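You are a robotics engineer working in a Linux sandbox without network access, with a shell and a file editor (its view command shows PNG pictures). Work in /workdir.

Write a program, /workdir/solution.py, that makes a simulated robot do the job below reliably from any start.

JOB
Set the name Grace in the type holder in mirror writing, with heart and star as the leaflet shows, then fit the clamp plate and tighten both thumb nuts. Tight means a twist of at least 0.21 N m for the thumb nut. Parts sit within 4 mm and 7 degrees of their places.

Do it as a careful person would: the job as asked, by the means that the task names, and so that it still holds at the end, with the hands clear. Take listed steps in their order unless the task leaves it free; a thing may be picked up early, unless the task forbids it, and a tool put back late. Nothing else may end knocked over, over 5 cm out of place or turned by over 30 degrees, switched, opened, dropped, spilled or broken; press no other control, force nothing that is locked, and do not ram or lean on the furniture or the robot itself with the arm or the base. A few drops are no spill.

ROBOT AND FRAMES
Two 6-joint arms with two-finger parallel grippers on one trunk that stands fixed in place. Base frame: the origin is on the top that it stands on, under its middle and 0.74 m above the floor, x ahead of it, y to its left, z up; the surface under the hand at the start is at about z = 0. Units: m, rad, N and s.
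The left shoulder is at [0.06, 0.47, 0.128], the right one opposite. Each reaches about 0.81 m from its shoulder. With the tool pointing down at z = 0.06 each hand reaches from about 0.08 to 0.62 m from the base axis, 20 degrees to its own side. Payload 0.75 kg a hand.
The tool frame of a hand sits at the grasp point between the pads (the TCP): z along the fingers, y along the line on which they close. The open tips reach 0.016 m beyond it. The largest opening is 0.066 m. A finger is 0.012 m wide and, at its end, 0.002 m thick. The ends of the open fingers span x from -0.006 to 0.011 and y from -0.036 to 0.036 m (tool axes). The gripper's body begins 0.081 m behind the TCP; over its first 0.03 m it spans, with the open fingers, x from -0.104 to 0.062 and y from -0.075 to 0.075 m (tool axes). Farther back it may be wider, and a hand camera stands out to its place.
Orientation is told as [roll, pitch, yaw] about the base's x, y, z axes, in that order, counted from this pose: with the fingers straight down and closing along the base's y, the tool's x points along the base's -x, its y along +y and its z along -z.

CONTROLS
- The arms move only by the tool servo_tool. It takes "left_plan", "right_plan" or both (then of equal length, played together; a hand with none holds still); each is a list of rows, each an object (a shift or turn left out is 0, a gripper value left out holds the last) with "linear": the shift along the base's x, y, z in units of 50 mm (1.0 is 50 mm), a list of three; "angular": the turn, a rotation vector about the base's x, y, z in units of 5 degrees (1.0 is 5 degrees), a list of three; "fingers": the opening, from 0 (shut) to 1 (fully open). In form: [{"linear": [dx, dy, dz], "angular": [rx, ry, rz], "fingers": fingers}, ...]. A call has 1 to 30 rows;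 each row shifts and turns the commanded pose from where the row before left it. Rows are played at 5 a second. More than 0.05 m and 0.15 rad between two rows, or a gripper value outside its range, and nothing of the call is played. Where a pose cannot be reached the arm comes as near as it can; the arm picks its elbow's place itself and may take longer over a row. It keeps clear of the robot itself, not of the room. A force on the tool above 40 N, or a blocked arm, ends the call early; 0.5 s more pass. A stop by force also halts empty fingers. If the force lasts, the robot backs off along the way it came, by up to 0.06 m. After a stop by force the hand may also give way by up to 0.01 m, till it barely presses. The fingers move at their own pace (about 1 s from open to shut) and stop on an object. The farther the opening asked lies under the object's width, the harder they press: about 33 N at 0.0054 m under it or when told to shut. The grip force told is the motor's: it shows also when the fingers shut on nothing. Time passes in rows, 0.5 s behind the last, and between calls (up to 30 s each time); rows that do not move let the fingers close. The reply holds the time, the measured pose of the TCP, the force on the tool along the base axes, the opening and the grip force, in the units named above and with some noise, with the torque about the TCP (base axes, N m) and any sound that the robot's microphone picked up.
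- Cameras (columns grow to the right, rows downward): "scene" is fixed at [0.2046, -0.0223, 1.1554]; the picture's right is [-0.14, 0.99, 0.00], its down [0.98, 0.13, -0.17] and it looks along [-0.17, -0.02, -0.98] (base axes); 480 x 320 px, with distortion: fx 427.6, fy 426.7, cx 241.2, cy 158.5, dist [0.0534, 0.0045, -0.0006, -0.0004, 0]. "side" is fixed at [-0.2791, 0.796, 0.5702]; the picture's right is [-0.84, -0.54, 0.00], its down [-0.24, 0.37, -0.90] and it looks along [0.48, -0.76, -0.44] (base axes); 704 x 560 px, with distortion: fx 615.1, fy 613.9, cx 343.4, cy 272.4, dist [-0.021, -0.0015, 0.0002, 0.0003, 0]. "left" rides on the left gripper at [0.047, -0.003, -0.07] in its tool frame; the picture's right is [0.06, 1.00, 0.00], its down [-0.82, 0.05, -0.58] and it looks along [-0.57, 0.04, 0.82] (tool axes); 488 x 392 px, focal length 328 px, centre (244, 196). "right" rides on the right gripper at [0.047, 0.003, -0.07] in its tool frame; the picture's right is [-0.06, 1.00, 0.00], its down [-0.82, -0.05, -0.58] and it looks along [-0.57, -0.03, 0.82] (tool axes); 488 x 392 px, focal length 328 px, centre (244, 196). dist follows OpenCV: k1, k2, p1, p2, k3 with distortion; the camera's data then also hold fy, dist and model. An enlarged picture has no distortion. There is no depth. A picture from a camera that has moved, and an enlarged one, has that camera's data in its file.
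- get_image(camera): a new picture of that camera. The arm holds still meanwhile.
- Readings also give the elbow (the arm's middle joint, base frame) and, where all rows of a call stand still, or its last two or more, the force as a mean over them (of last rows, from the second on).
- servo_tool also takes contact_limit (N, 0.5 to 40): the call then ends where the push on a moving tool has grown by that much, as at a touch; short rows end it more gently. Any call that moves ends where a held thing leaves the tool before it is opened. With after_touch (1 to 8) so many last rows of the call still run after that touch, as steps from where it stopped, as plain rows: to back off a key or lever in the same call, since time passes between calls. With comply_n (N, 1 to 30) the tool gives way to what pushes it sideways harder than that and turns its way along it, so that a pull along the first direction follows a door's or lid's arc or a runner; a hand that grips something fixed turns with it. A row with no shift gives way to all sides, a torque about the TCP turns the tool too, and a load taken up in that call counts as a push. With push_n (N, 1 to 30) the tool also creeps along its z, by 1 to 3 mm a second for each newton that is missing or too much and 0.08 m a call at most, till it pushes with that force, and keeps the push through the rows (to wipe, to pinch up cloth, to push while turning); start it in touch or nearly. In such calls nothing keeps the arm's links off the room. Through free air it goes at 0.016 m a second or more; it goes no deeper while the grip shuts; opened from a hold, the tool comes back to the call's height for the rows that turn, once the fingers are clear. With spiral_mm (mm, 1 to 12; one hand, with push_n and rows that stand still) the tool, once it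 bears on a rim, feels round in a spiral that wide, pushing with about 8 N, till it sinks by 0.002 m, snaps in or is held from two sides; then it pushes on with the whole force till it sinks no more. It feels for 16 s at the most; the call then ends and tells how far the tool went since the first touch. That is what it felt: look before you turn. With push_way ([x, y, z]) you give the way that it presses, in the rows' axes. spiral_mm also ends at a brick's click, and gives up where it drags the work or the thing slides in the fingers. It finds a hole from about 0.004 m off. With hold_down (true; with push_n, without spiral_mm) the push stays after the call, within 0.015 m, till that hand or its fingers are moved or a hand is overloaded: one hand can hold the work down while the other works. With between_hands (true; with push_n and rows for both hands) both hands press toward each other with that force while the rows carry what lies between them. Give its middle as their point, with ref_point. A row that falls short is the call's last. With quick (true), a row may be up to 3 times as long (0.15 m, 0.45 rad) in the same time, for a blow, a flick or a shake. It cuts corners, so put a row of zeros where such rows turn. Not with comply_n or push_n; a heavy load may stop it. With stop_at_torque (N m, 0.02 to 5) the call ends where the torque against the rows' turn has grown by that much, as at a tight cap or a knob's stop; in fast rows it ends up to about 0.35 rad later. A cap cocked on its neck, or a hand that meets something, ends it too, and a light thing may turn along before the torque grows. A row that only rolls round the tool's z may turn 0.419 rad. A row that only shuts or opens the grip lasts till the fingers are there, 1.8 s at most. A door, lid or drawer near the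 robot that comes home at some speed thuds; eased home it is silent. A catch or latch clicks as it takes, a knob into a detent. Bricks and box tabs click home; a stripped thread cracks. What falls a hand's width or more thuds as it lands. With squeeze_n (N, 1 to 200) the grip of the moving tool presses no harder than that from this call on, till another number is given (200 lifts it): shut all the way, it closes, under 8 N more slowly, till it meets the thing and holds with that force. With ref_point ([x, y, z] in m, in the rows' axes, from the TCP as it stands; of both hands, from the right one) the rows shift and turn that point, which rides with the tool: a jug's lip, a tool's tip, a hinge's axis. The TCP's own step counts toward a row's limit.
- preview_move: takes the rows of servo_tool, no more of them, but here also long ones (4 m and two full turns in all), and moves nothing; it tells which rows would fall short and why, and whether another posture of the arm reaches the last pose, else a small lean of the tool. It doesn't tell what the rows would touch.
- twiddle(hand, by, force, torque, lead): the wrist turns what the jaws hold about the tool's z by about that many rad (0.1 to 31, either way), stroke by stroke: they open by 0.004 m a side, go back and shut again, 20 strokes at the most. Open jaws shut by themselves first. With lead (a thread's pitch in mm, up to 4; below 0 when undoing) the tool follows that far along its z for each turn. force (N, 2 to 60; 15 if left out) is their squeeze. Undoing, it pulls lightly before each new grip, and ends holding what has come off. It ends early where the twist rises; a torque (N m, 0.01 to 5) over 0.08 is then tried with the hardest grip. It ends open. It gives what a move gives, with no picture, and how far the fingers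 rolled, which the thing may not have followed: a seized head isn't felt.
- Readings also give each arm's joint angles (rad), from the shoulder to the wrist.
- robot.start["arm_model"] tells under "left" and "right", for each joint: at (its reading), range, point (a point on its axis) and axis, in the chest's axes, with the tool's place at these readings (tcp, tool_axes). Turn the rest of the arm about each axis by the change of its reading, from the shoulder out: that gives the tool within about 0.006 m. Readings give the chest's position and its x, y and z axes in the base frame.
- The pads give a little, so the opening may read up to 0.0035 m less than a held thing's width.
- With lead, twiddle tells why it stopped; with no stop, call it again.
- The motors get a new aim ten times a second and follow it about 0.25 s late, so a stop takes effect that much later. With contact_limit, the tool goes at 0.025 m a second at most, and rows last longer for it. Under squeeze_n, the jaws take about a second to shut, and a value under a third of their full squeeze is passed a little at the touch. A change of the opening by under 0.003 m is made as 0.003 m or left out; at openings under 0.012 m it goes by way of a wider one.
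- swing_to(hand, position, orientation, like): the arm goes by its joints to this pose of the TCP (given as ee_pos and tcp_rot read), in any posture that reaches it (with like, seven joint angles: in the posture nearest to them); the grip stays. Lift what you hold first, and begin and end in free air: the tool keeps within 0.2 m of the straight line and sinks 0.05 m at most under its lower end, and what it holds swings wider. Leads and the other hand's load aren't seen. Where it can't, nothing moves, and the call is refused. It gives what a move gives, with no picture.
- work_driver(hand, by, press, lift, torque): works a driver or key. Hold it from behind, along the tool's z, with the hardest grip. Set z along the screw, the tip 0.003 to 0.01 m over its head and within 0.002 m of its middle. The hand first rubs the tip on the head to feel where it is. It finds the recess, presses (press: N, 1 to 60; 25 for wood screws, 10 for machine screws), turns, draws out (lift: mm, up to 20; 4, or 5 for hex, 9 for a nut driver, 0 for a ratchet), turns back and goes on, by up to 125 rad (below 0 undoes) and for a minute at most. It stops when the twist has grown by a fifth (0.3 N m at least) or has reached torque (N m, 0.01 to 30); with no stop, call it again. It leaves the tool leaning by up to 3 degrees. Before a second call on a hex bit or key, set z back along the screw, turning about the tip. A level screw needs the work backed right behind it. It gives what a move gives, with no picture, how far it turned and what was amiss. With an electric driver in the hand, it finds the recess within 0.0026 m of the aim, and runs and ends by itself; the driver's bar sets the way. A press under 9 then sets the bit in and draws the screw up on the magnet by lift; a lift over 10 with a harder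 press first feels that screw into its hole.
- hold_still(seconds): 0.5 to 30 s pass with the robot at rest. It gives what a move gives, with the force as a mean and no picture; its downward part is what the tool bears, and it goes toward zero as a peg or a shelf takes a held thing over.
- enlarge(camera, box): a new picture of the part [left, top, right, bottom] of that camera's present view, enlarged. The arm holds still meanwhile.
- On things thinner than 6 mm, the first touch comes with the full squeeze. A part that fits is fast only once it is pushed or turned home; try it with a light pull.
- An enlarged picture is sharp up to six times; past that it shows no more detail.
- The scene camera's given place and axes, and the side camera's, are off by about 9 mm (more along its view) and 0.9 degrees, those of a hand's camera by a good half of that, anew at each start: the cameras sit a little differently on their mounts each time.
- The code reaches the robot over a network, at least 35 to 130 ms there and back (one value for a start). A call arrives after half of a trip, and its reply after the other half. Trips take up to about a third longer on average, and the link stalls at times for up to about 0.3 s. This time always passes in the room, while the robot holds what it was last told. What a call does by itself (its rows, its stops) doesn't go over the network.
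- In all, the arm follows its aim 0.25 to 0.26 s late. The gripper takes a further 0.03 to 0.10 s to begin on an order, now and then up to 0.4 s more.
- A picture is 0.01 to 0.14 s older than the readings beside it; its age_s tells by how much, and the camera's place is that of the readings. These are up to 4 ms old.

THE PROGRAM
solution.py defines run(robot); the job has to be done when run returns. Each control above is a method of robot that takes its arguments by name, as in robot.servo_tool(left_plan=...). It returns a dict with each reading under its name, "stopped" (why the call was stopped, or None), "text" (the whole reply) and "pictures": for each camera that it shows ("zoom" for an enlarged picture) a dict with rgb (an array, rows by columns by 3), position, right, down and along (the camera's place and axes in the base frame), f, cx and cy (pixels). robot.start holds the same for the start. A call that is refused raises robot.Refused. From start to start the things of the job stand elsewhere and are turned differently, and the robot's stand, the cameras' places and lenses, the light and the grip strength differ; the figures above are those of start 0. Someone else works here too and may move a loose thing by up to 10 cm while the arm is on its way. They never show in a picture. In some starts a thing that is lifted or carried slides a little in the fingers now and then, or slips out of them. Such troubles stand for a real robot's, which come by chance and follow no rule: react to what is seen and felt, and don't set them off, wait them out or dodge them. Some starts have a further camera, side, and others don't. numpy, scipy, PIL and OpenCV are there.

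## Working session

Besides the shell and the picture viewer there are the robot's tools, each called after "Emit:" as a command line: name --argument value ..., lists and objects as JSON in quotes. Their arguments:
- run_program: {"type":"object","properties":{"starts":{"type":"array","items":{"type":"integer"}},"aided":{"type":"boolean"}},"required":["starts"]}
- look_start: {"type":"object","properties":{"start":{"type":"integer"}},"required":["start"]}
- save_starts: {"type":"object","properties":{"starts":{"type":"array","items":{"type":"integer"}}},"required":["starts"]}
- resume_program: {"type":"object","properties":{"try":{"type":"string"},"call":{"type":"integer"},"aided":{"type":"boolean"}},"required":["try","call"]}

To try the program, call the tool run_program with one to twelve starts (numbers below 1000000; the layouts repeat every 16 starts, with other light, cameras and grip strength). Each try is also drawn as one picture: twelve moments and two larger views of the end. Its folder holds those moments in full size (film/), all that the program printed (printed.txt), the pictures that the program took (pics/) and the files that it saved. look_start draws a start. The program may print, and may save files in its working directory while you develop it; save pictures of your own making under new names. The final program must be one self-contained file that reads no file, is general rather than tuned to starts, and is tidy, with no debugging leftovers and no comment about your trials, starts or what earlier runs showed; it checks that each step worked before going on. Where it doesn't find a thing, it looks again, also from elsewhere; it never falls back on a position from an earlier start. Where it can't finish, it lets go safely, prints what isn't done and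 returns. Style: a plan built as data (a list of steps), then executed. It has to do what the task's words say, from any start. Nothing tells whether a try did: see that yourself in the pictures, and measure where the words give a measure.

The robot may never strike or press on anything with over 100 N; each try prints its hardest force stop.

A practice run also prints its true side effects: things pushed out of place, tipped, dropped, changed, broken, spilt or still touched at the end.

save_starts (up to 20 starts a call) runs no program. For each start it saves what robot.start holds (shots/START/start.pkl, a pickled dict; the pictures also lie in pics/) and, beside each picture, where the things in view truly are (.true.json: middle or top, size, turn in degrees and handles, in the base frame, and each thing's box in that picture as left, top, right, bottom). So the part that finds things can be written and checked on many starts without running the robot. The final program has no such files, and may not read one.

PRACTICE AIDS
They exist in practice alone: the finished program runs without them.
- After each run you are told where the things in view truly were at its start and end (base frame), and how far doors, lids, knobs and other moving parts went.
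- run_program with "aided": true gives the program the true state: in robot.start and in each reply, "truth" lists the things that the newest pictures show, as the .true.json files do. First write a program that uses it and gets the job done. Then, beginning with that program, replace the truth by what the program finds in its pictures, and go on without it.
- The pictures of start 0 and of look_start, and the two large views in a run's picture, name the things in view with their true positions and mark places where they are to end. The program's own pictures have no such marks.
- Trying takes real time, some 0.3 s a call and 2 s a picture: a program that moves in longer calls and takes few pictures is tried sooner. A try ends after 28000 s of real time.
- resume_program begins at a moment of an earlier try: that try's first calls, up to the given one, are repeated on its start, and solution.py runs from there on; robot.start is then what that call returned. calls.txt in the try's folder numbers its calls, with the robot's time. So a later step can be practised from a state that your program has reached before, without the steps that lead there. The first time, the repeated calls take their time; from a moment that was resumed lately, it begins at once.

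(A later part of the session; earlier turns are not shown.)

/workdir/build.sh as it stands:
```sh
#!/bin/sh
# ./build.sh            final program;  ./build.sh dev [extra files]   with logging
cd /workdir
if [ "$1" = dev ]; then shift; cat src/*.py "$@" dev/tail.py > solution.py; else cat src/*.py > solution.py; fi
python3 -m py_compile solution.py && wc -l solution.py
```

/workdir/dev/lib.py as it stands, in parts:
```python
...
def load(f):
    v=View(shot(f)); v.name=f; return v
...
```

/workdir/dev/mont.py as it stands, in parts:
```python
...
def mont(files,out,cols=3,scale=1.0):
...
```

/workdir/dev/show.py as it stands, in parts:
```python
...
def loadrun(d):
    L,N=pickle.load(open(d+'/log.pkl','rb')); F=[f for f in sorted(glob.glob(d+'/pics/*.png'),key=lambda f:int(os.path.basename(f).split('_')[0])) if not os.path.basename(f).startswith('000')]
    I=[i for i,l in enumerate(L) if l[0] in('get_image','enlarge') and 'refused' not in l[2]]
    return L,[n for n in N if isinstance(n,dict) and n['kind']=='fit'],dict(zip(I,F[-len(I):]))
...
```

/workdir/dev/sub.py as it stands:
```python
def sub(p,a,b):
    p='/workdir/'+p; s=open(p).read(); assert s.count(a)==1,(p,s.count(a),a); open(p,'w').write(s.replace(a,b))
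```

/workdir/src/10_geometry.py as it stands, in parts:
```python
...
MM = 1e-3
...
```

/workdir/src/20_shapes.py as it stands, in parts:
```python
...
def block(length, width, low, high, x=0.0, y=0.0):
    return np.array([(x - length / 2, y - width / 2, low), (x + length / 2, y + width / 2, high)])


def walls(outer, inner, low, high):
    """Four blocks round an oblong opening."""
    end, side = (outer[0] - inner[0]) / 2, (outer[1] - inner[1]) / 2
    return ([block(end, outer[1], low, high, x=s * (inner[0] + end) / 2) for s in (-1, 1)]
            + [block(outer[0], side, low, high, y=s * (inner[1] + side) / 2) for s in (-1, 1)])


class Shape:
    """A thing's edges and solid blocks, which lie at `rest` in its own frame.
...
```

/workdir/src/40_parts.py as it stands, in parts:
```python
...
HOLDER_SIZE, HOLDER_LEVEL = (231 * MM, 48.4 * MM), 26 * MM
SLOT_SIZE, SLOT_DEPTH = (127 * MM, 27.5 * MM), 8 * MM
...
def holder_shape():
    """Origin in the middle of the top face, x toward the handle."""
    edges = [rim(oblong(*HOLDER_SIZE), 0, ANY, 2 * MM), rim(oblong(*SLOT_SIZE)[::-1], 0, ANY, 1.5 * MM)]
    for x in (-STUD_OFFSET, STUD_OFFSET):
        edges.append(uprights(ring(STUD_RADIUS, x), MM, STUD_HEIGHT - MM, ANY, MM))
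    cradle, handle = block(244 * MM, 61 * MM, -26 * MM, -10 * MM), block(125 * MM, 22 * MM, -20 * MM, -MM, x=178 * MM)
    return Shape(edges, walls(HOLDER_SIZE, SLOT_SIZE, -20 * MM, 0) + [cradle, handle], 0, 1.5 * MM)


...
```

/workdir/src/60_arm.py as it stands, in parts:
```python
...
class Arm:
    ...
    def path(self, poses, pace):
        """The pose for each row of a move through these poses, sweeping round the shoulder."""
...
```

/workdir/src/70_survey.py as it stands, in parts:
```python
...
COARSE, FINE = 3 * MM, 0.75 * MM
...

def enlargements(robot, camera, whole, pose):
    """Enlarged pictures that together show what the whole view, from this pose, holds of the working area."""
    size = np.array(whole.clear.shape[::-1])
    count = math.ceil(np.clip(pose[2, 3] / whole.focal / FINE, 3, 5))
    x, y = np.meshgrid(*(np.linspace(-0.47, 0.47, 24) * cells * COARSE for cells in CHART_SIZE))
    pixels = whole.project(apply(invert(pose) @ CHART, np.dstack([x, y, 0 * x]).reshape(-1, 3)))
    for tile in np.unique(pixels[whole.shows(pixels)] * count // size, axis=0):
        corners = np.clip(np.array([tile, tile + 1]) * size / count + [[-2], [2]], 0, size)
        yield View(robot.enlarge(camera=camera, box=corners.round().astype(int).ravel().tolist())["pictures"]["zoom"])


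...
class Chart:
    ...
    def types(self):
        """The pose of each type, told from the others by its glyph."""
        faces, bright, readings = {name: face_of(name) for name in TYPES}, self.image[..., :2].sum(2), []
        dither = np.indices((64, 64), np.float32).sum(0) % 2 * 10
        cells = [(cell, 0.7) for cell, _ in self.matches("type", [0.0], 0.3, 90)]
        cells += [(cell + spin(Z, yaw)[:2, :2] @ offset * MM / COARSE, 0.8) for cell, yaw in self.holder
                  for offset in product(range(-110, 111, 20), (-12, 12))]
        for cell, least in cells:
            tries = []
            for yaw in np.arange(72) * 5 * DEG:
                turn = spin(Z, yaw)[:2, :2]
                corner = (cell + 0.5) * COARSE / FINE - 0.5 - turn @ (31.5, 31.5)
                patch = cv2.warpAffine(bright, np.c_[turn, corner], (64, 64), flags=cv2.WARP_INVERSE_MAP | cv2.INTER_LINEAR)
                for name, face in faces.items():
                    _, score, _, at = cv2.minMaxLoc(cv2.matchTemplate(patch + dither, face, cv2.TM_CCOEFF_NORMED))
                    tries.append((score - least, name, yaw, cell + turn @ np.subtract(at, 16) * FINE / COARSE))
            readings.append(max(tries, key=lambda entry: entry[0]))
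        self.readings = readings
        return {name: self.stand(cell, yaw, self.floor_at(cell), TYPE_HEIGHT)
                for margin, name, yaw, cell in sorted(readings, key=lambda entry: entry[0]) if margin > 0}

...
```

View /workdir/tmp/a.png

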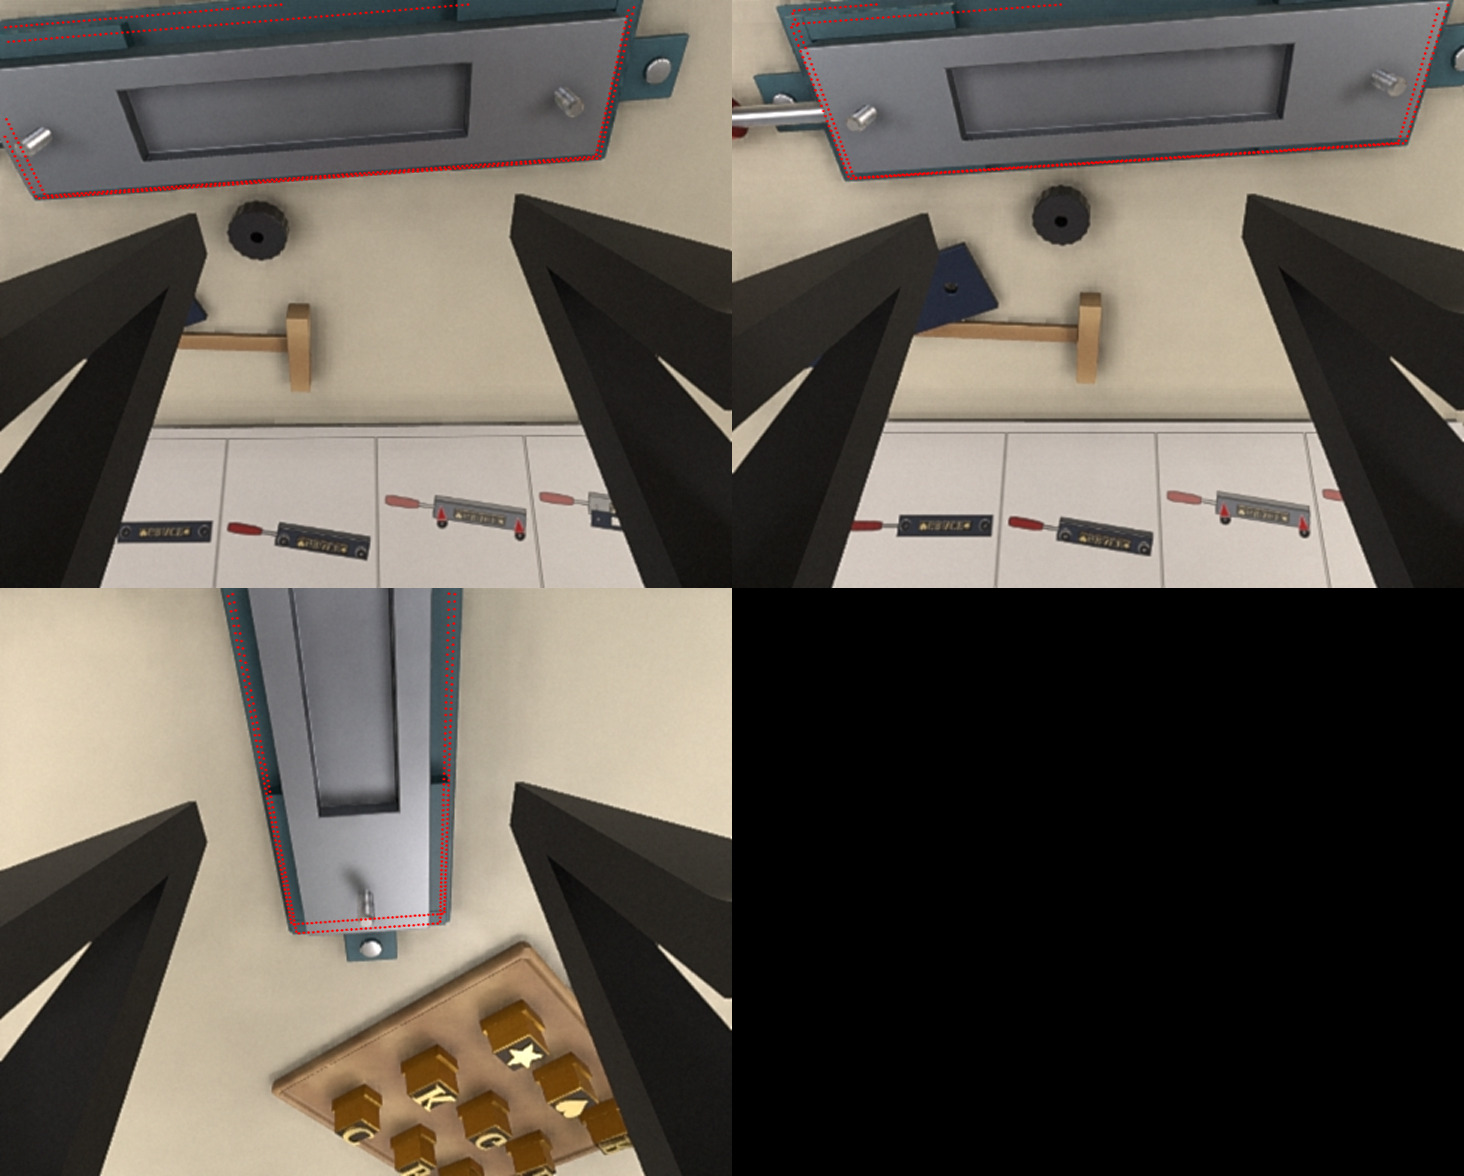

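```bash
cd /workdir && cat > tmp/ed.py <<'E'
import sys; sys.path.insert(0,'dev')
from sub import sub
p='src/40_parts.py'
sub(p,'''    cradle, handle = block(244 * MM, 61 * MM, -26 * MM, -10 * MM), block(125 * MM, 22 * MM, -20 * MM, -MM, x=178 * MM)
    return Shape(edges, walls(HOLDER_SIZE, SLOT_SIZE, -20 * MM, 0) + [cradle, handle], 0, 1.5 * MM)''',
'''    cradle = [block(258 * MM, 76 * MM, -HOLDER_LEVEL, -20 * MM), block(244 * MM, 61 * MM, -20 * MM, -10 * MM)]
    handle = block(125 * MM, 22 * MM, -20 * MM, -MM, x=178 * MM)
    return Shape(edges, walls(HOLDER_SIZE, SLOT_SIZE, -20 * MM, 0) + cradle + [handle], 0, 1.5 * MM)''')
p='src/70_survey.py'
sub(p,'''                    tries.append((score - least, name, yaw, cell + turn @ np.subtract(at, 16) * FINE / COARSE))''',
'''                    margin = score - max(least, PLAIN_GLYPHS.get(name, 0))
                    tries.append((margin, name, yaw, cell + turn @ np.subtract(at, 16) * FINE / COARSE))''')
sub(p,'''

def enlargements(''','''# Glyphs that any bright spot resembles have to match this well.
PLAIN_GLYPHS = {"heart": 0.77, "star": 0.75}


def enlargements(''')
E
python3 tmp/ed.py; sed -n 15,25p src/70_survey.py; cat > tmp/lf.py <<'E'
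import sys; sys.path.insert(0,'dev')
from lib import *
from show import loadrun
ims=[]
for d in sorted(glob.glob('runs/043*')+glob.glob('runs/042*')):
    L,N,P=loadrun(d); n=[n for n in N if n['shape']=='HOLDER'][0]; v=load(P[n['call']]); ims.append(cv2.resize(np.ascontiguousarray(v.rgb[250:,80:420,::-1]),None,fx=1.4,fy=1.4,interpolation=cv2.INTER_CUBIC))
mont(ims,'tmp/a.png',3,1)
E
python3 tmp/lf.py
```

```text
    "nut": [("black", ring(12 * MM), None), ("ground", ring(25 * MM), ring(18 * MM)),
            ("not black", ring(22 * MM), ring(17 * MM))],
    "type": [("not ground", ring(9 * MM), None), ("ground", ring(31 * MM), ring(23 * MM))],
    "fallen type": [("brass", ring(9 * MM), None), ("not brass", ring(19 * MM), ring(15 * MM))],
    "fallen nut": [("black", ring(6 * MM), None), ("not black", ring(21 * MM), ring(16 * MM))],
}
# Glyphs that any bright spot resembles have to match this well.
PLAIN_GLYPHS = {"heart": 0.77, "star": 0.75}


def enlargements(robot, camera, whole, pose):
```

View /workdir/tmp/a.png

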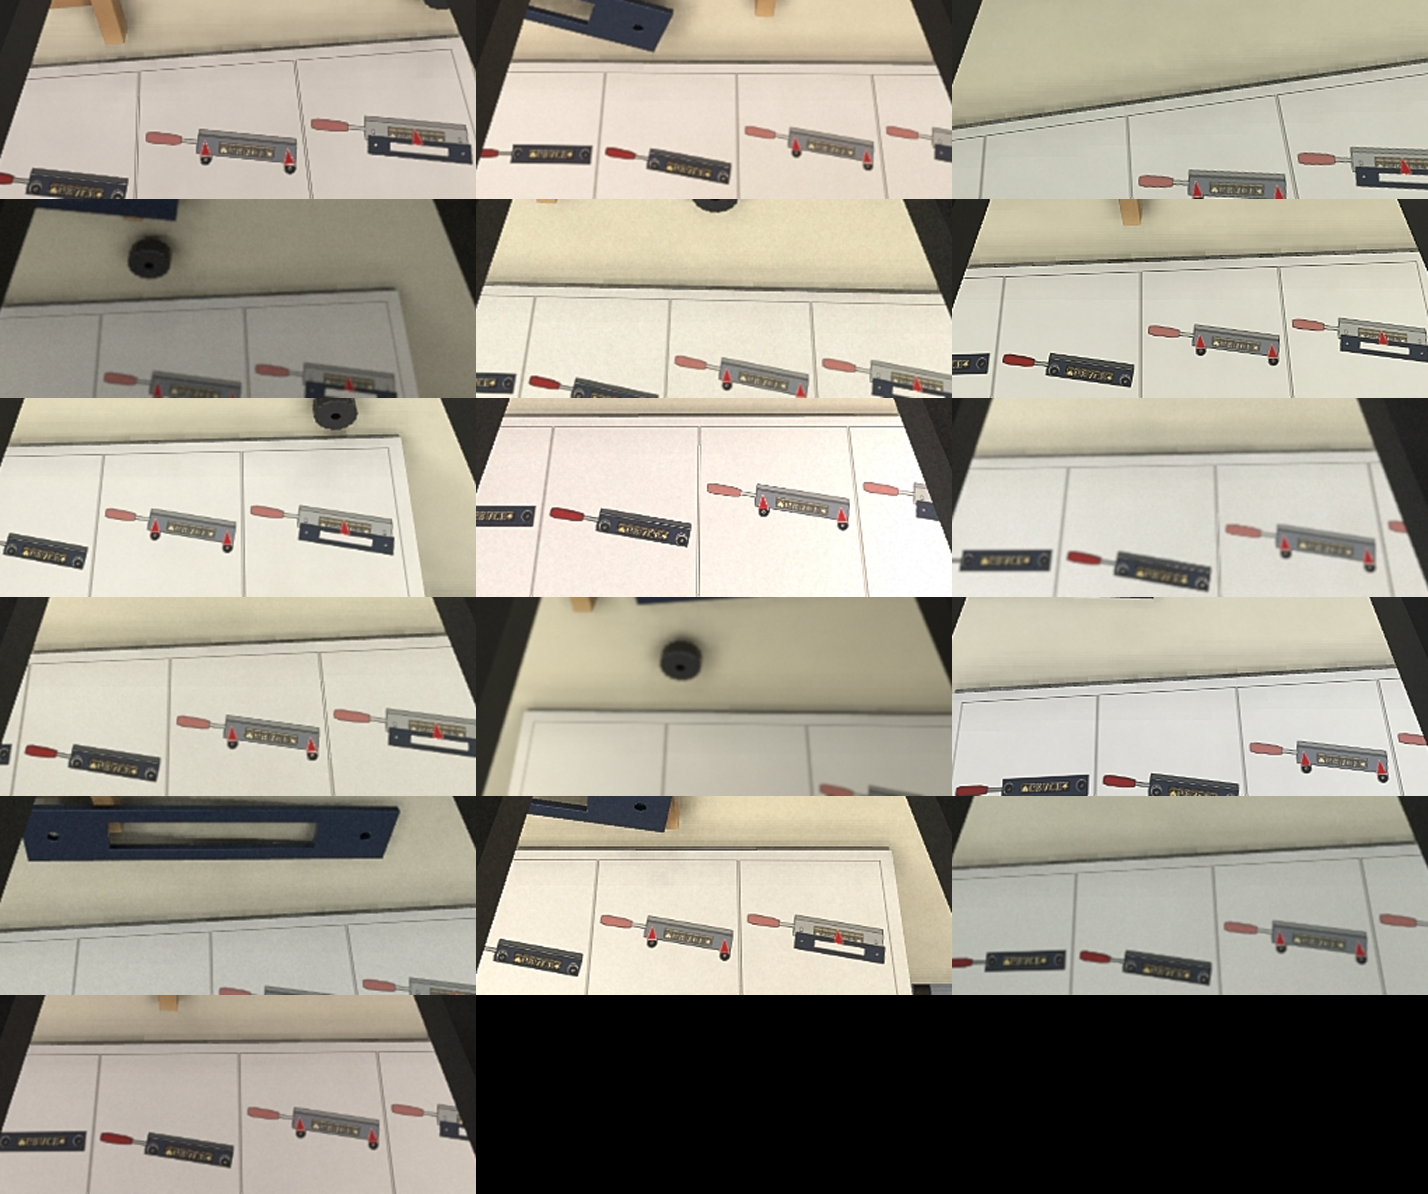

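```bash
cd /workdir && ./build.sh dev
```

```text
1657 solution.py
```

Emit:
run_program --starts '[128,129,130,131,132,133,134,135,136,137,138,139]'

```text
start 128: the program ran to its end; ended at 1051 s after 876 calls; force stops 0; side effects: none; picture: runs/044_start128/film.png
truly, at the start (base frame, m): star type middle [0.094, 0.135, 0.017], turned -64.0 degrees; letter e type middle [0.092, 0.256, 0.017], turned -67.0 degrees; letter c type middle [0.187, 0.18, 0.017], turned -64.0 degrees; letter a type middle [0.139, 0.279, 0.017], turned -67.0 degrees; letter r type middle [0.046, 0.234, 0.017], turned -67.0 degrees; letter g type middle [0.117, 0.207, 0.017], turned -61.0 degrees; heart type middle [0.07, 0.184, 0.017], turned -61.0 degrees; clamp plate middle [-0.099, -0.104, 0.003], turned 4.0 degrees; thumb nut middle [0.219, 0.017, 0.008], turned -115.0 degrees; thumb nut middle [-0.035, -0.212, 0.008], turned -129.0 degrees; leaflet middle [0.361, -0.172, 0.133], turned -91.0 degrees; letter k type middle [0.141, 0.157, 0.017], turned -64.0 degrees; type holder middle [0.1, -0.163, 0.024], turned -90.0 degrees; letter b type middle [0.163, 0.23, 0.017], turned -61.0 degrees; type case middle [0.117, 0.207, 0.004], turned -64.0 degrees; plate rest middle [0.21, -0.27, 0.007], turned -90.0 degrees
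truly, at the end (base frame, m): star type middle [0.101, -0.047, 0.03], turned -90.0 degrees; letter e type middle [0.1, -0.065, 0.03], turned -90.0 degrees; letter c type middle [0.101, -0.081, 0.03], turned -90.0 degrees; letter a type middle [0.101, -0.099, 0.03], turned -90.0 degrees; letter r type middle [0.101, -0.116, 0.03], turned -90.0 degrees; letter g type middle [0.101, -0.134, 0.03], turned -90.0 degrees; heart type middle [0.101, -0.154, 0.03], turned -90.0 degrees; clamp plate middle [0.101, -0.101, 0.029], turned -90.0 degrees; thumb nut middle [0.101, -0.198, 0.039], turned 112.0 degrees; thumb nut middle [0.1, -0.003, 0.039], turned 51.0 degrees; plate rest middle [0.21, -0.27, 0.007], turned -90.0 degrees; letter b type middle [0.163, 0.23, 0.017], turned -61.0 degrees; type case middle [0.117, 0.207, 0.004], turned -64.0 degrees; leaflet middle [0.361, -0.172, 0.133], turned -91.0 degrees; letter k type middle [0.141, 0.157, 0.017], turned -64.0 degrees; type holder middle [0.1, -0.163, 0.024], turned -90.0 degrees
228 t274 ## set the type A: A is not where it was
876 t1051 ## Done.
calls 877 time 1050.7 cpu 67.3

start 129: the program ran to its end; ended at 1154 s after 918 calls; force stops 0; side effects: none; picture: runs/044_start129/film.png
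truly, at the start (base frame, m): star type middle [0.237, 0.039, 0.017], turned -94.0 degrees; letter e type middle [0.297, 0.145, 0.017], turned -97.0 degrees; letter c type middle [0.341, 0.031, 0.017], turned -94.0 degrees; letter a type middle [0.349, 0.141, 0.017], turned -97.0 degrees; letter r type middle [0.246, 0.149, 0.017], turned -97.0 degrees; letter g type middle [0.293, 0.09, 0.017], turned -91.0 degrees; heart type middle [0.241, 0.094, 0.017], turned -91.0 degrees; clamp plate middle [0.43, -0.334, 0.016], turned 63.0 degrees; thumb nut middle [0.209, -0.381, 0.008], turned 22.0 degrees; thumb nut middle [0.137, -0.309, 0.008], turned -105.0 degrees; letter b type middle [0.345, 0.086, 0.017], turned -91.0 degrees; letter k type middle [0.289, 0.035, 0.017], turned -94.0 degrees; type case middle [0.293, 0.09, 0.004], turned -94.0 degrees; type holder middle [0.3, -0.263, 0.024], turned -90.0 degrees; plate rest middle [0.432, -0.247, 0.007], turned -97.0 degrees; leaflet middle [0.632, -0.19, 0.133], turned -94.0 degrees
truly, at the end (base frame, m): star type middle [0.3, -0.147, 0.03], turned -90.0 degrees; letter e type middle [0.3, -0.165, 0.03], turned -90.0 degrees; letter c type middle [0.299, -0.181, 0.03], turned -90.0 degrees; letter a type middle [0.299, -0.198, 0.03], turned -90.0 degrees; letter r type middle [0.3, -0.216, 0.03], turned -90.0 degrees; letter g type middle [0.299, -0.234, 0.03], turned -90.0 degrees; heart type middle [0.299, -0.254, 0.03], turned -90.0 degrees; clamp plate middle [0.3, -0.2, 0.029], turned 90.0 degrees; thumb nut middle [0.299, -0.103, 0.039], turned -27.0 degrees; thumb nut middle [0.299, -0.298, 0.039], turned 167.0 degrees; type holder middle [0.299, -0.263, 0.024], turned -90.0 degrees; type case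 middle [0.293, 0.09, 0.004], turned -94.0 degrees; plate rest middle [0.428, -0.249, 0.007], turned -97.0 degrees; letter b type middle [0.345, 0.086, 0.017], turned -91.0 degrees; letter k type middle [0.289, 0.035, 0.017], turned -94.0 degrees
233 t281 ## set the type R: the left arm was stopped: stopped in row 5 (left hand): the held thing left the tool; the commanded pose is now the measured one
444 t547 ## fit the clamp plate: the right arm was stopped: stopped in row 14 (right hand): the held thing left the tool; the commanded pose is now the measured one
479 t601 ## fit the clamp plate: the fingers had no room round plate
519 t657 ## fit the clamp plate: the fingers did not close on plate
526 t663 ## fit the clamp plate: plate is not where it was
918 t1154 ## Done.
calls 919 time 1154.0 cpu 97.0

start 130: the program ran to its end; ended at 1317 s after 1256 calls; force stops 0; side effects: none; picture: runs/044_start130/film.png
truly, at the start (base frame, m): star type middle [0.174, 0.104, 0.017], turned -66.0 degrees; letter e type middle [0.176, 0.226, 0.017], turned -69.0 degrees; letter c type middle [0.269, 0.147, 0.017], turned -66.0 degrees; letter a type middle [0.224, 0.247, 0.017], turned -69.0 degrees; letter r type middle [0.129, 0.205, 0.017], turned -69.0 degrees; letter g type middle [0.199, 0.176, 0.017], turned -63.0 degrees; heart type middle [0.151, 0.155, 0.017], turned -63.0 degrees; clamp plate middle [0.436, -0.331, 0.011], turned -69.0 degrees; thumb nut middle [0.225, -0.171, 0.008], turned 163.0 degrees; thumb nut middle [0.39, -0.143, 0.008], turned 34.0 degrees; type holder middle [0.3, -0.163, 0.024], turned -90.0 degrees; letter k type middle [0.221, 0.126, 0.017], turned -66.0 degrees; letter b type middle [0.246, 0.197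, 0.017], turned -63.0 degrees; leaflet middle [0.628, -0.167, 0.133], turned -86.0 degrees; type case middle [0.199, 0.176, 0.004], turned -66.0 degrees; plate rest middle [0.409, -0.288, 0.007], turned -78.0 degrees
truly, at the end (base frame, m): star type middle [0.301, -0.046, 0.03], turned -90.0 degrees; letter e type middle [0.3, -0.063, 0.03], turned -90.0 degrees; letter c type middle [0.301, -0.079, 0.03], turned -90.0 degrees; letter a type middle [0.301, -0.097, 0.03], turned -90.0 degrees; letter r type middle [0.301, -0.115, 0.03], turned -90.0 degrees; letter g type middle [0.301, -0.133, 0.03], turned -90.0 degrees; heart type middle [0.301, -0.151, 0.03], turned -90.0 degrees; clamp plate middle [0.436, -0.331, 0.011], turned -69.0 degrees; thumb nut middle [0.225, -0.171, 0.008], turned 163.0 degrees; thumb nut middle [0.39, -0.143, 0.008], turned 34.0 degrees; letter b type middle [0.246, 0.197, 0.017], turned -63.0 degrees; type case middle [0.199, 0.176, 0.004], turned -66.0 degrees; letter k type middle [0.221, 0.126, 0.017], turned -66.0 degrees; type holder middle [0.3, -0.162, 0.024], turned -90.0 degrees; plate rest middle [0.409, -0.288, 0.007], turned -78.0 degrees
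564 t626 ## fit the clamp plate: cannot find plate
679 t738 ## fit the clamp plate: cannot find plate
794 t854 ## fit the clamp plate: cannot find plate
909 t968 ## fit the clamp plate: cannot find plate
1024 t1081 ## fit the clamp plate: cannot find plate
1139 t1191 ## fit the clamp plate: cannot find plate
1254 t1304 ## fit the clamp plate: cannot find plate
1256 t1317 ## Not done: fit the clamp plate; screw on the far nut; screw on the near nut; tighten the far nut; tighten the near nut
calls 1257 time 1316.7 cpu 358.3

start 131: the program ran to its end; ended at 1010 s after 837 calls; force stops 0; side effects: none; picture: runs/044_start131/film.png
truly, at the start (base frame, m): star type middle [0.178, 0.11, 0.017], turned -118.0 degrees; letter e type middle [0.275, 0.184, 0.017], turned -121.0 degrees; letter c type middle [0.27, 0.062, 0.017], turned -118.0 degrees; letter a type middle [0.321, 0.159, 0.017], turned -121.0 degrees; letter r type middle [0.229, 0.208, 0.017], turned -121.0 degrees; letter g type middle [0.25, 0.135, 0.017], turned -115.0 degrees; heart type middle [0.204, 0.159, 0.017], turned -115.0 degrees; clamp plate middle [0.339, -0.271, 0.017], turned -101.0 degrees; thumb nut middle [0.131, -0.365, 0.008], turned 163.0 degrees; thumb nut middle [0.423, -0.184, 0.008], turned 30.0 degrees; letter b type middle [0.296, 0.111, 0.017], turned -115.0 degrees; type holder middle [0.25, -0.213, 0.024], turned -90.0 degrees; type case middle [0.25, 0.135, 0.004], turned -118.0 degrees; letter k type middle [0.224, 0.086, 0.017], turned -118.0 degrees; plate rest middle [0.339, -0.271, 0.007], turned -101.0 degrees; leaflet middle [0.569, -0.225, 0.133], turned -90.0 degrees
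truly, at the end (base frame, m): star type middle [0.25, -0.097, 0.03], turned -90.0 degrees; letter e type middle [0.25, -0.115, 0.03], turned -90.0 degrees; letter c type middle [0.249, -0.131, 0.03], turned -90.0 degrees; letter a type middle [0.249, -0.148, 0.03], turned -90.0 degrees; letter r type middle [0.249, -0.166, 0.03], turned -90.0 degrees; letter g type middle [0.25, -0.184, 0.03], turned -90.0 degrees; heart type middle [0.249, -0.203, 0.03], turned -90.0 degrees; clamp plate middle [0.25, -0.151, 0.029], turned -90.0 degrees; thumb nut middle [0.249, -0.248, 0.039], turned -150.0 degrees; thumb nut middle [0.249, -0.053, 0.039], turned -72.0 degrees; type holder middle [0.249, -0.213, 0.024], turned -90.0 degrees; plate rest middle [0.339, -0.271, 0.007], turned -101.0 degrees; type case middle [0.25, 0.135, 0.004], turned -118.0 degrees; letter b type middle [0.296, 0.111, 0.017], turned -115.0 degrees; letter k type middle [0.224, 0.086, 0.017], turned -118.0 degrees; leaflet middle [0.569, -0.225, 0.133], turned -90.0 degrees
837 t1010 ## Done.
calls 838 time 1010.3 cpu 63.9

start 132: the program ran to its end; ended at 952 s after 793 calls; force stops 0; side effects: none; picture: runs/044_start132/film.png
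truly, at the start (base frame, m): star type middle [0.135, 0.094, 0.017], turned -83.0 degrees; letter e type middle [0.174, 0.209, 0.017], turned -86.0 degrees; letter c type middle [0.238, 0.106, 0.017], turned -83.0 degrees; letter a type middle [0.226, 0.215, 0.017], turned -86.0 degrees; letter r type middle [0.123, 0.203, 0.017], turned -86.0 degrees; letter g type middle [0.181, 0.154, 0.017], turned -80.0 degrees; heart type middle [0.129, 0.148, 0.017], turned -80.0 degrees; clamp plate middle [0.327, -0.387, 0.011], turned -89.0 degrees; thumb nut middle [0.176, -0.331, 0.008], turned -6.0 degrees; thumb nut middle [0.374, -0.129, 0.008], turned 11.0 degrees; letter b type middle [0.232, 0.16, 0.017], turned -80.0 degrees; type holder middle [0.25, -0.213, 0.024], turned -90.0 degrees; letter k type middle [0.187, 0.1, 0.017], turned -83.0 degrees; type case middle [0.181, 0.154, 0.004], turned -83.0 degrees; plate rest middle [0.36, -0.32, 0.007], turned -90.0 degrees; leaflet middle [0.579, -0.151, 0.133], turned -86.0 degrees
truly, at the end (base frame, m): star type middle [0.25, -0.097, 0.03], turned -90.0 degrees; letter e type middle [0.25, -0.115, 0.03], turned -90.0 degrees; letter c type middle [0.25, -0.13, 0.03], turned -90.0 degrees; letter a type middle [0.25, -0.148, 0.03], turned -90.0 degrees; letter r type middle [0.251, -0.166, 0.03], turned -90.0 degrees; letter g type middle [0.251, -0.184, 0.03], turned -90.0 degrees; heart type middle [0.251, -0.202, 0.03], turned -90.0 degrees; clamp plate middle [0.25, -0.151, 0.029], turned -90.0 degrees; thumb nut middle [0.25, -0.053, 0.039], turned -72.0 degrees; thumb nut middle [0.25, -0.248, 0.039], turned -89.0 degrees; type holder middle [0.25, -0.213, 0.024], turned -90.0 degrees; letter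 b type middle [0.232, 0.16, 0.017], turned -80.0 degrees; plate rest middle [0.36, -0.32, 0.007], turned -90.0 degrees; type case middle [0.181, 0.154, 0.004], turned -83.0 degrees; letter k type middle [0.187, 0.1, 0.017], turned -83.0 degrees; leaflet middle [0.579, -0.151, 0.133], turned -86.0 degrees
793 t952 ## Done.
calls 794 time 952.2 cpu 60.2

start 133: the program ran to its end; ended at 454 s after 348 calls; force stops 0; side effects: ty a is still touched; picture: runs/044_start133/film.png
truly, at the start (base frame, m): star type middle [0.157, 0.084, 0.017], turned -103.0 degrees; letter e type middle [0.232, 0.18, 0.017], turned -106.0 degrees; letter c type middle [0.259, 0.061, 0.017], turned -103.0 degrees; letter a type middle [0.283, 0.168, 0.017], turned -106.0 degrees; letter r type middle [0.181, 0.191, 0.017], turned -106.0 degrees; letter g type middle [0.22, 0.126, 0.017], turned -100.0 degrees; heart type middle [0.169, 0.137, 0.017], turned -100.0 degrees; clamp plate middle [0.291, -0.335, 0.016], turned -76.0 degrees; thumb nut middle [0.038, -0.32, 0.008], turned -103.0 degrees; thumb nut middle [0.231, -0.166, 0.008], turned -53.0 degrees; leaflet middle [0.474, -0.148, 0.133], turned -86.0 degrees; letter b type middle [0.271, 0.115, 0.017], turned -100.0 degrees; type case middle [0.22, 0.126, 0.004], turned -103.0 degrees; letter k type middle [0.208, 0.072, 0.017], turned -103.0 degrees; plate rest middle [0.302, -0.249, 0.007], turned -87.0 degrees; type holder middle [0.15, -0.213, 0.024], turned -90.0 degrees
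truly, at the end (base frame, m): star type middle [0.151, -0.096, 0.03], turned -90.0 degrees; letter e type middle [0.15, -0.113, 0.03], turned -90.0 degrees; letter c type middle [0.15, -0.129, 0.03], turned -90.0 degrees; letter a type middle [0.228, 0.017, 0.075], turned 179.0 degrees; letter r type middle [0.182, 0.196, 0.017], turned -106.0 degrees; letter g type middle [0.22, 0.129, 0.017], turned -101.0 degrees; heart type middle [0.17, 0.141, 0.017], turned -100.0 degrees; clamp plate middle [0.291, -0.335, 0.016], turned -76.0 degrees; thumb nut middle [0.038, -0.32, 0.008], turned -103.0 degrees; thumb nut middle [0.231, -0.166, 0.008], turned -53.0 degrees; letter k type middle [0.206, 0.073, 0.017], turned -104.0 degrees; letter b type middle [0.271, 0.118, 0.017], turned -103.0 degrees; type case middle [0.221, 0.131, 0.004], turned -103.0 degrees; type holder middle [0.15, -0.212, 0.024], turned -90.0 degrees; leaflet middle [0.474, -0.148, 0.133], turned -86.0 degrees; plate rest middle [0.302, -0.249, 0.007], turned -87.0 degrees
12 t26 ## find the hand cameras' places: the hand cameras do not show the fingers
232 t287 ## set the type A: the left arm was stopped: stopped in row 12 (left hand): the held thing left the tool; the commanded pose is now the measured one
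278 t363 ## set the type A: the fingers did not close on A on its side
328 t434 ## set the type A: there is no room to put A on its side down
330 t437 ## set the type A: there is no room to put A on its side down
332 t439 ## set the type A: there is no room to put A on its side down
334 t441 ## set the type A: there is no room to put A on its side down
336 t443 ## set the type A: there is no room to put A on its side down
336 t443 ## clear the hands: there is no room to put A on its side down
338 t444 ## clear the hands: there is no room to put A on its side down
340 t446 ## clear the hands: there is no room to put A on its side down
342 t448 ## clear the hands: there is no room to put A on its side down
344 t450 ## clear the hands: there is no room to put A on its side down
346 t451 ## clear the hands: there is no room to put A on its side down
348 t453 ## clear the hands: there is no room to put A on its side down
348 t453 ## Not done: set the type A; set the type R; set the type G; measure the gap that is left; set the type heart; measure the row; fit the clamp plate; screw on the far nut; screw on the near nut; tighten the far n
calls 349 time 453.3 cpu 54.8

start 134: the program ran to its end; ended at 951 s after 790 calls; force stops 0; side effects: none; picture: runs/044_start134/film.png
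truly, at the start (base frame, m): star type middle [0.213, 0.08, 0.017], turned -111.0 degrees; letter e type middle [0.3, 0.165, 0.017], turned -114.0 degrees; letter c type middle [0.31, 0.044, 0.017], turned -111.0 degrees; letter a type middle [0.349, 0.147, 0.017], turned -114.0 degrees; letter r type middle [0.252, 0.183, 0.017], turned -114.0 degrees; letter g type middle [0.281, 0.114, 0.017], turned -108.0 degrees; heart type middle [0.232, 0.132, 0.017], turned -108.0 degrees; clamp plate middle [0.354, -0.367, 0.016], turned 103.0 degrees; thumb nut middle [0.086, -0.197, 0.008], turned 130.0 degrees; thumb nut middle [0.424, -0.107, 0.008], turned 77.0 degrees; letter b type middle [0.33, 0.095, 0.017], turned -108.0 degrees; type case middle [0.281, 0.114, 0.004], turned -111.0 degrees; letter k type middle [0.262, 0.062, 0.017], turned -111.0 degrees; type holder middle [0.25, -0.213, 0.024], turned -90.0 degrees; leaflet middle [0.566, -0.262, 0.133], turned -86.0 degrees; plate rest middle [0.333, -0.337, 0.007], turned -97.0 degrees
truly, at the end (base frame, m): star type middle [0.251, -0.097, 0.03], turned -90.0 degrees; letter e type middle [0.251, -0.115, 0.03], turned -90.0 degrees; letter c type middle [0.25, -0.131, 0.03], turned -90.0 degrees; letter a type middle [0.25, -0.148, 0.03], turned -90.0 degrees; letter r type middle [0.25, -0.166, 0.03], turned -90.0 degrees; letter g type middle [0.25, -0.184, 0.03], turned -90.0 degrees; heart type middle [0.25, -0.203, 0.03], turned -90.0 degrees; clamp plate middle [0.25, -0.151, 0.029], turned 90.0 degrees; thumb nut middle [0.25, -0.248, 0.039], turned -18.0 degrees; thumb nut middle [0.25, -0.053, 0.039], turned -36.0 degrees; type holder middle [0.25, -0.213, 0.024], turned -90.0 degrees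; plate rest middle [0.333, -0.337, 0.007], turned -97.0 degrees; type case middle [0.281, 0.114, 0.004], turned -111.0 degrees; letter b type middle [0.33, 0.095, 0.017], turned -108.0 degrees; letter k type middle [0.262, 0.062, 0.017], turned -111.0 degrees; leaflet middle [0.566, -0.262, 0.133], turned -86.0 degrees
790 t951 ## Done.
calls 791 time 950.7 cpu 58.2

start 135: the program ran to its end; ended at 1007 s after 856 calls; force stops 0; side effects: none; picture: runs/044_start135/film.png
truly, at the start (base frame, m): star type middle [0.211, 0.08, 0.017], turned -104.0 degrees; letter e type middle [0.288, 0.174, 0.017], turned -107.0 degrees; letter c type middle [0.312, 0.055, 0.017], turned -104.0 degrees; letter a type middle [0.338, 0.162, 0.017], turned -107.0 degrees; letter r type middle [0.237, 0.186, 0.017], turned -107.0 degrees; letter g type middle [0.275, 0.121, 0.017], turned -101.0 degrees; heart type middle [0.224, 0.133, 0.017], turned -101.0 degrees; clamp plate middle [0.379, -0.292, 0.011], turned 87.0 degrees; thumb nut middle [0.203, -0.265, 0.008], turned 57.0 degrees; thumb nut middle [0.123, -0.281, 0.008], turned -15.0 degrees; letter b type middle [0.325, 0.109, 0.017], turned -101.0 degrees; letter k type middle [0.262, 0.067, 0.017], turned -104.0 degrees; type case middle [0.275, 0.121, 0.004], turned -104.0 degrees; type holder middle [0.3, -0.263, 0.024], turned -90.0 degrees; leaflet middle [0.592, -0.203, 0.133], turned -93.0 degrees; plate rest middle [0.41, -0.37, 0.007], turned -90.0 degrees
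truly, at the end (base frame, m): star type middle [0.3, -0.146, 0.03], turned -90.0 degrees; letter e type middle [0.3, -0.164, 0.03], turned -90.0 degrees; letter c type middle [0.3, -0.18, 0.03], turned -90.0 degrees; letter a type middle [0.3, -0.198, 0.03], turned -90.0 degrees; letter r type middle [0.3, -0.216, 0.03], turned -90.0 degrees; letter g type middle [0.3, -0.233, 0.03], turned -90.0 degrees; heart type middle [0.3, -0.252, 0.03], turned -90.0 degrees; clamp plate middle [0.3, -0.199, 0.029], turned 90.0 degrees; thumb nut middle [0.3, -0.298, 0.039], turned -53.0 degrees; thumb nut middle [0.3, -0.103, 0.039], turned -91.0 degrees; type holder middle [0.3, -0.263, 0.024], turned -90.0 degrees; type case middle [0.275, 0.121, 0.004], turned -104.0 degrees; plate rest middle [0.41, -0.37, 0.007], turned -90.0 degrees; letter b type middle [0.325, 0.109, 0.017], turned -101.0 degrees; letter k type middle [0.262, 0.067, 0.017], turned -104.0 degrees; leaflet middle [0.592, -0.203, 0.133], turned -93.0 degrees
856 t1007 ## Done.
calls 857 time 1006.8 cpu 65.1

start 136: the program ran to its end; ended at 952 s after 772 calls; force stops 0; side effects: none; picture: runs/044_start136/film.png
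truly, at the start (base frame, m): star type middle [0.256, 0.016, 0.017], turned -86.0 degrees; letter e type middle [0.299, 0.13, 0.017], turned -89.0 degrees; letter c type middle [0.36, 0.024, 0.017], turned -86.0 degrees; letter a type middle [0.351, 0.134, 0.017], turned -89.0 degrees; letter r type middle [0.247, 0.126, 0.017], turned -89.0 degrees; letter g type middle [0.303, 0.075, 0.017], turned -83.0 degrees; heart type middle [0.252, 0.071, 0.017], turned -83.0 degrees; clamp plate middle [0.295, -0.481, 0.016], turned -99.0 degrees; thumb nut middle [0.285, -0.187, 0.008], turned 20.0 degrees; thumb nut middle [0.085, -0.224, 0.008], turned -33.0 degrees; letter b type middle [0.355, 0.079, 0.017], turned -83.0 degrees; leaflet middle [0.515, -0.171, 0.133], turned -91.0 degrees; type case middle [0.303, 0.075, 0.004], turned -86.0 degrees; letter k type middle [0.308, 0.02, 0.017], turned -86.0 degrees; type holder middle [0.2, -0.263, 0.024], turned -90.0 degrees; plate rest middle [0.291, -0.386, 0.007], turned -86.0 degrees
truly, at the end (base frame, m): star type middle [0.2, -0.147, 0.03], turned -90.0 degrees; letter e type middle [0.2, -0.165, 0.03], turned -90.0 degrees; letter c type middle [0.2, -0.181, 0.03], turned -90.0 degrees; letter a type middle [0.2, -0.198, 0.03], turned -90.0 degrees; letter r type middle [0.2, -0.216, 0.03], turned -90.0 degrees; letter g type middle [0.2, -0.234, 0.03], turned -90.0 degrees; heart type middle [0.2, -0.252, 0.03], turned -90.0 degrees; clamp plate middle [0.201, -0.2, 0.029], turned -90.0 degrees; thumb nut middle [0.2, -0.298, 0.039], turned -76.0 degrees; thumb nut middle [0.2, -0.103, 0.039], turned -174.0 degrees; type holder middle [0.2, -0.263, 0.024], turned -90.0 degrees; plate rest middle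 [0.294, -0.387, 0.007], turned -86.0 degrees; type case middle [0.303, 0.075, 0.004], turned -86.0 degrees; letter b type middle [0.355, 0.079, 0.017], turned -83.0 degrees; leaflet middle [0.515, -0.171, 0.133], turned -91.0 degrees; letter k type middle [0.308, 0.02, 0.017], turned -86.0 degrees
772 t952 ## Done.
calls 773 time 951.8 cpu 54.1

start 137: the program ran to its end; ended at 1201 s after 973 calls; force stops 0; side effects: none; picture: runs/044_start137/film.png
truly, at the start (base frame, m): star type middle [0.208, 0.04, 0.017], turned -54.0 degrees; letter e type middle [0.186, 0.16, 0.017], turned -57.0 degrees; letter c type middle [0.293, 0.101, 0.017], turned -54.0 degrees; letter a type middle [0.228, 0.19, 0.017], turned -57.0 degrees; letter r type middle [0.144, 0.13, 0.017], turned -57.0 degrees; letter g type middle [0.218, 0.115, 0.017], turned -51.0 degrees; heart type middle [0.176, 0.085, 0.017], turned -51.0 degrees; clamp plate middle [0.405, -0.259, 0.011], turned -97.0 degrees; thumb nut middle [0.188, -0.453, 0.008], turned -53.0 degrees; thumb nut middle [0.203, -0.348, 0.008], turned 120.0 degrees; letter k type middle [0.25, 0.071, 0.017], turned -54.0 degrees; letter b type middle [0.26, 0.146, 0.017], turned -51.0 degrees; type case middle [0.218, 0.115, 0.004], turned -54.0 degrees; plate rest middle [0.383, -0.3, 0.007], turned -92.0 degrees; type holder middle [0.3, -0.263, 0.024], turned -90.0 degrees; leaflet middle [0.619, -0.259, 0.133], turned -87.0 degrees
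truly, at the end (base frame, m): star type middle [0.299, -0.147, 0.03], turned -90.0 degrees; letter e type middle [0.299, -0.165, 0.03], turned -90.0 degrees; letter c type middle [0.3, -0.181, 0.03], turned -90.0 degrees; letter a type middle [0.299, -0.198, 0.03], turned -90.0 degrees; letter r type middle [0.3, -0.216, 0.03], turned -90.0 degrees; letter g type middle [0.299, -0.234, 0.03], turned -90.0 degrees; heart type middle [0.3, -0.253, 0.03], turned -90.0 degrees; clamp plate middle [0.3, -0.2, 0.029], turned -90.0 degrees; thumb nut middle [0.299, -0.103, 0.039], turned 62.0 degrees; thumb nut middle [0.299, -0.298, 0.039], turned 66.0 degrees; type holder middle [0.299, -0.263, 0.024], turned -90.0 degrees; letter b type middle [0.26, 0.146, 0.017], turned -51.0 degrees; plate rest middle [0.383, -0.3, 0.007], turned -92.0 degrees; type case middle [0.218, 0.115, 0.004], turned -54.0 degrees; letter k type middle [0.25, 0.071, 0.017], turned -54.0 degrees; leaflet middle [0.619, -0.259, 0.133], turned -87.0 degrees
82 t98 ## set the type E: the left arm was stopped: stopped in row 6 (left hand): the held thing left the tool; the commanded pose is now the measured one
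632 t751 ## screw on the far nut: far nut does not go in
973 t1201 ## Done.
calls 974 time 1200.7 cpu 75.6

start 138: the program ran to its end; ended at 951 s after 792 calls; force stops 0; side effects: none; picture: runs/044_start138/film.png
truly, at the start (base frame, m): star type middle [0.209, 0.04, 0.017], turned -61.0 degrees; letter e type middle [0.201, 0.161, 0.017], turned -64.0 degrees; letter c type middle [0.3, 0.09, 0.017], turned -61.0 degrees; letter a type middle [0.246, 0.186, 0.017], turned -64.0 degrees; letter r type middle [0.155, 0.135, 0.017], turned -64.0 degrees; letter g type middle [0.227, 0.113, 0.017], turned -58.0 degrees; heart type middle [0.182, 0.088, 0.017], turned -58.0 degrees; clamp plate middle [0.41, -0.135, 0.003], turned -85.0 degrees; thumb nut middle [0.148, -0.37, 0.008], turned -171.0 degrees; thumb nut middle [0.485, -0.223, 0.008], turned -71.0 degrees; type holder middle [0.3, -0.263, 0.024], turned -90.0 degrees; letter k type middle [0.254, 0.065, 0.017], turned -61.0 degrees; letter b type middle [0.273, 0.138, 0.017], turned -58.0 degrees; plate rest middle [0.41, -0.37, 0.007], turned -90.0 degrees; type case middle [0.227, 0.113, 0.004], turned -61.0 degrees; leaflet middle [0.641, -0.137, 0.133], turned -89.0 degrees
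truly, at the end (base frame, m): star type middle [0.3, -0.147, 0.03], turned -90.0 degrees; letter e type middle [0.3, -0.165, 0.03], turned -90.0 degrees; letter c type middle [0.3, -0.181, 0.03], turned -90.0 degrees; letter a type middle [0.3, -0.198, 0.03], turned -90.0 degrees; letter r type middle [0.3, -0.216, 0.03], turned -90.0 degrees; letter g type middle [0.3, -0.234, 0.03], turned -90.0 degrees; heart type middle [0.3, -0.253, 0.03], turned -90.0 degrees; clamp plate middle [0.3, -0.2, 0.029], turned -90.0 degrees; thumb nut middle [0.299, -0.103, 0.039], turned -114.0 degrees; thumb nut middle [0.3, -0.298, 0.039], turned -152.0 degrees; type holder middle [0.3, -0.263, 0.024], turned -90.0 degrees; letter b type middle [0.273, 0.138, 0.017], turned -58.0 degrees; type case middle [0.227, 0.113, 0.004], turned -61.0 degrees; plate rest middle [0.41, -0.37, 0.007], turned -90.0 degrees; letter k type middle [0.254, 0.065, 0.017], turned -61.0 degrees
792 t950 ## Done.
calls 793 time 950.5 cpu 58.9

start 139: the program ran to its end; ended at 1005 s after 803 calls; force stops 0; side effects: none; picture: runs/044_start139/film.png
truly, at the start (base frame, m): star type middle [0.269, -0.006, 0.017], turned -74.0 degrees; letter e type middle [0.289, 0.114, 0.017], turned -77.0 degrees; letter c type middle [0.369, 0.023, 0.017], turned -74.0 degrees; letter a type middle [0.339, 0.128, 0.017], turned -77.0 degrees; letter r type middle [0.239, 0.1, 0.017], turned -77.0 degrees; letter g type middle [0.304, 0.061, 0.017], turned -71.0 degrees; heart type middle [0.254, 0.047, 0.017], turned -71.0 degrees; clamp plate middle [0.431, -0.305, 0.011], turned -96.0 degrees; thumb nut middle [0.157, -0.206, 0.008], turned 173.0 degrees; thumb nut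 middle [0.385, -0.109, 0.008], turned 176.0 degrees; type holder middle [0.3, -0.263, 0.024], turned -90.0 degrees; letter b type middle [0.354, 0.076, 0.017], turned -71.0 degrees; letter k type middle [0.319, 0.008, 0.017], turned -74.0 degrees; type case middle [0.304, 0.061, 0.004], turned -74.0 degrees; plate rest middle [0.41, -0.431, 0.007], turned -79.0 degrees; leaflet middle [0.641, -0.137, 0.133], turned -88.0 degrees
truly, at the end (base frame, m): star type middle [0.299, -0.147, 0.03], turned -90.0 degrees; letter e type middle [0.299, -0.165, 0.03], turned -90.0 degrees; letter c type middle [0.3, -0.181, 0.03], turned -90.0 degrees; letter a type middle [0.3, -0.198, 0.03], turned -90.0 degrees; letter r type middle [0.3, -0.216, 0.03], turned -90.0 degrees; letter g type middle [0.3, -0.234, 0.03], turned -90.0 degrees; heart type middle [0.3, -0.254, 0.03], turned -90.0 degrees; clamp plate middle [0.3, -0.2, 0.029], turned -90.0 degrees; thumb nut middle [0.299, -0.103, 0.039], turned 48.0 degrees; thumb nut middle [0.299, -0.298, 0.039], turned 54.0 degrees; type holder middle [0.299, -0.263, 0.024], turned -90.0 degrees; plate rest middle [0.41, -0.431, 0.007], turned -79.0 degrees; type case middle [0.304, 0.061, 0.004], turned -74.0 degrees; letter b type middle [0.354, 0.076, 0.017], turned -71.0 degrees; letter k type middle [0.319, 0.008, 0.017], turned -74.0 degrees
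297 t372 ## set the type G: G is not where it was
803 t1005 ## Done.
calls 804 time 1004.6 cpu 68.0
```

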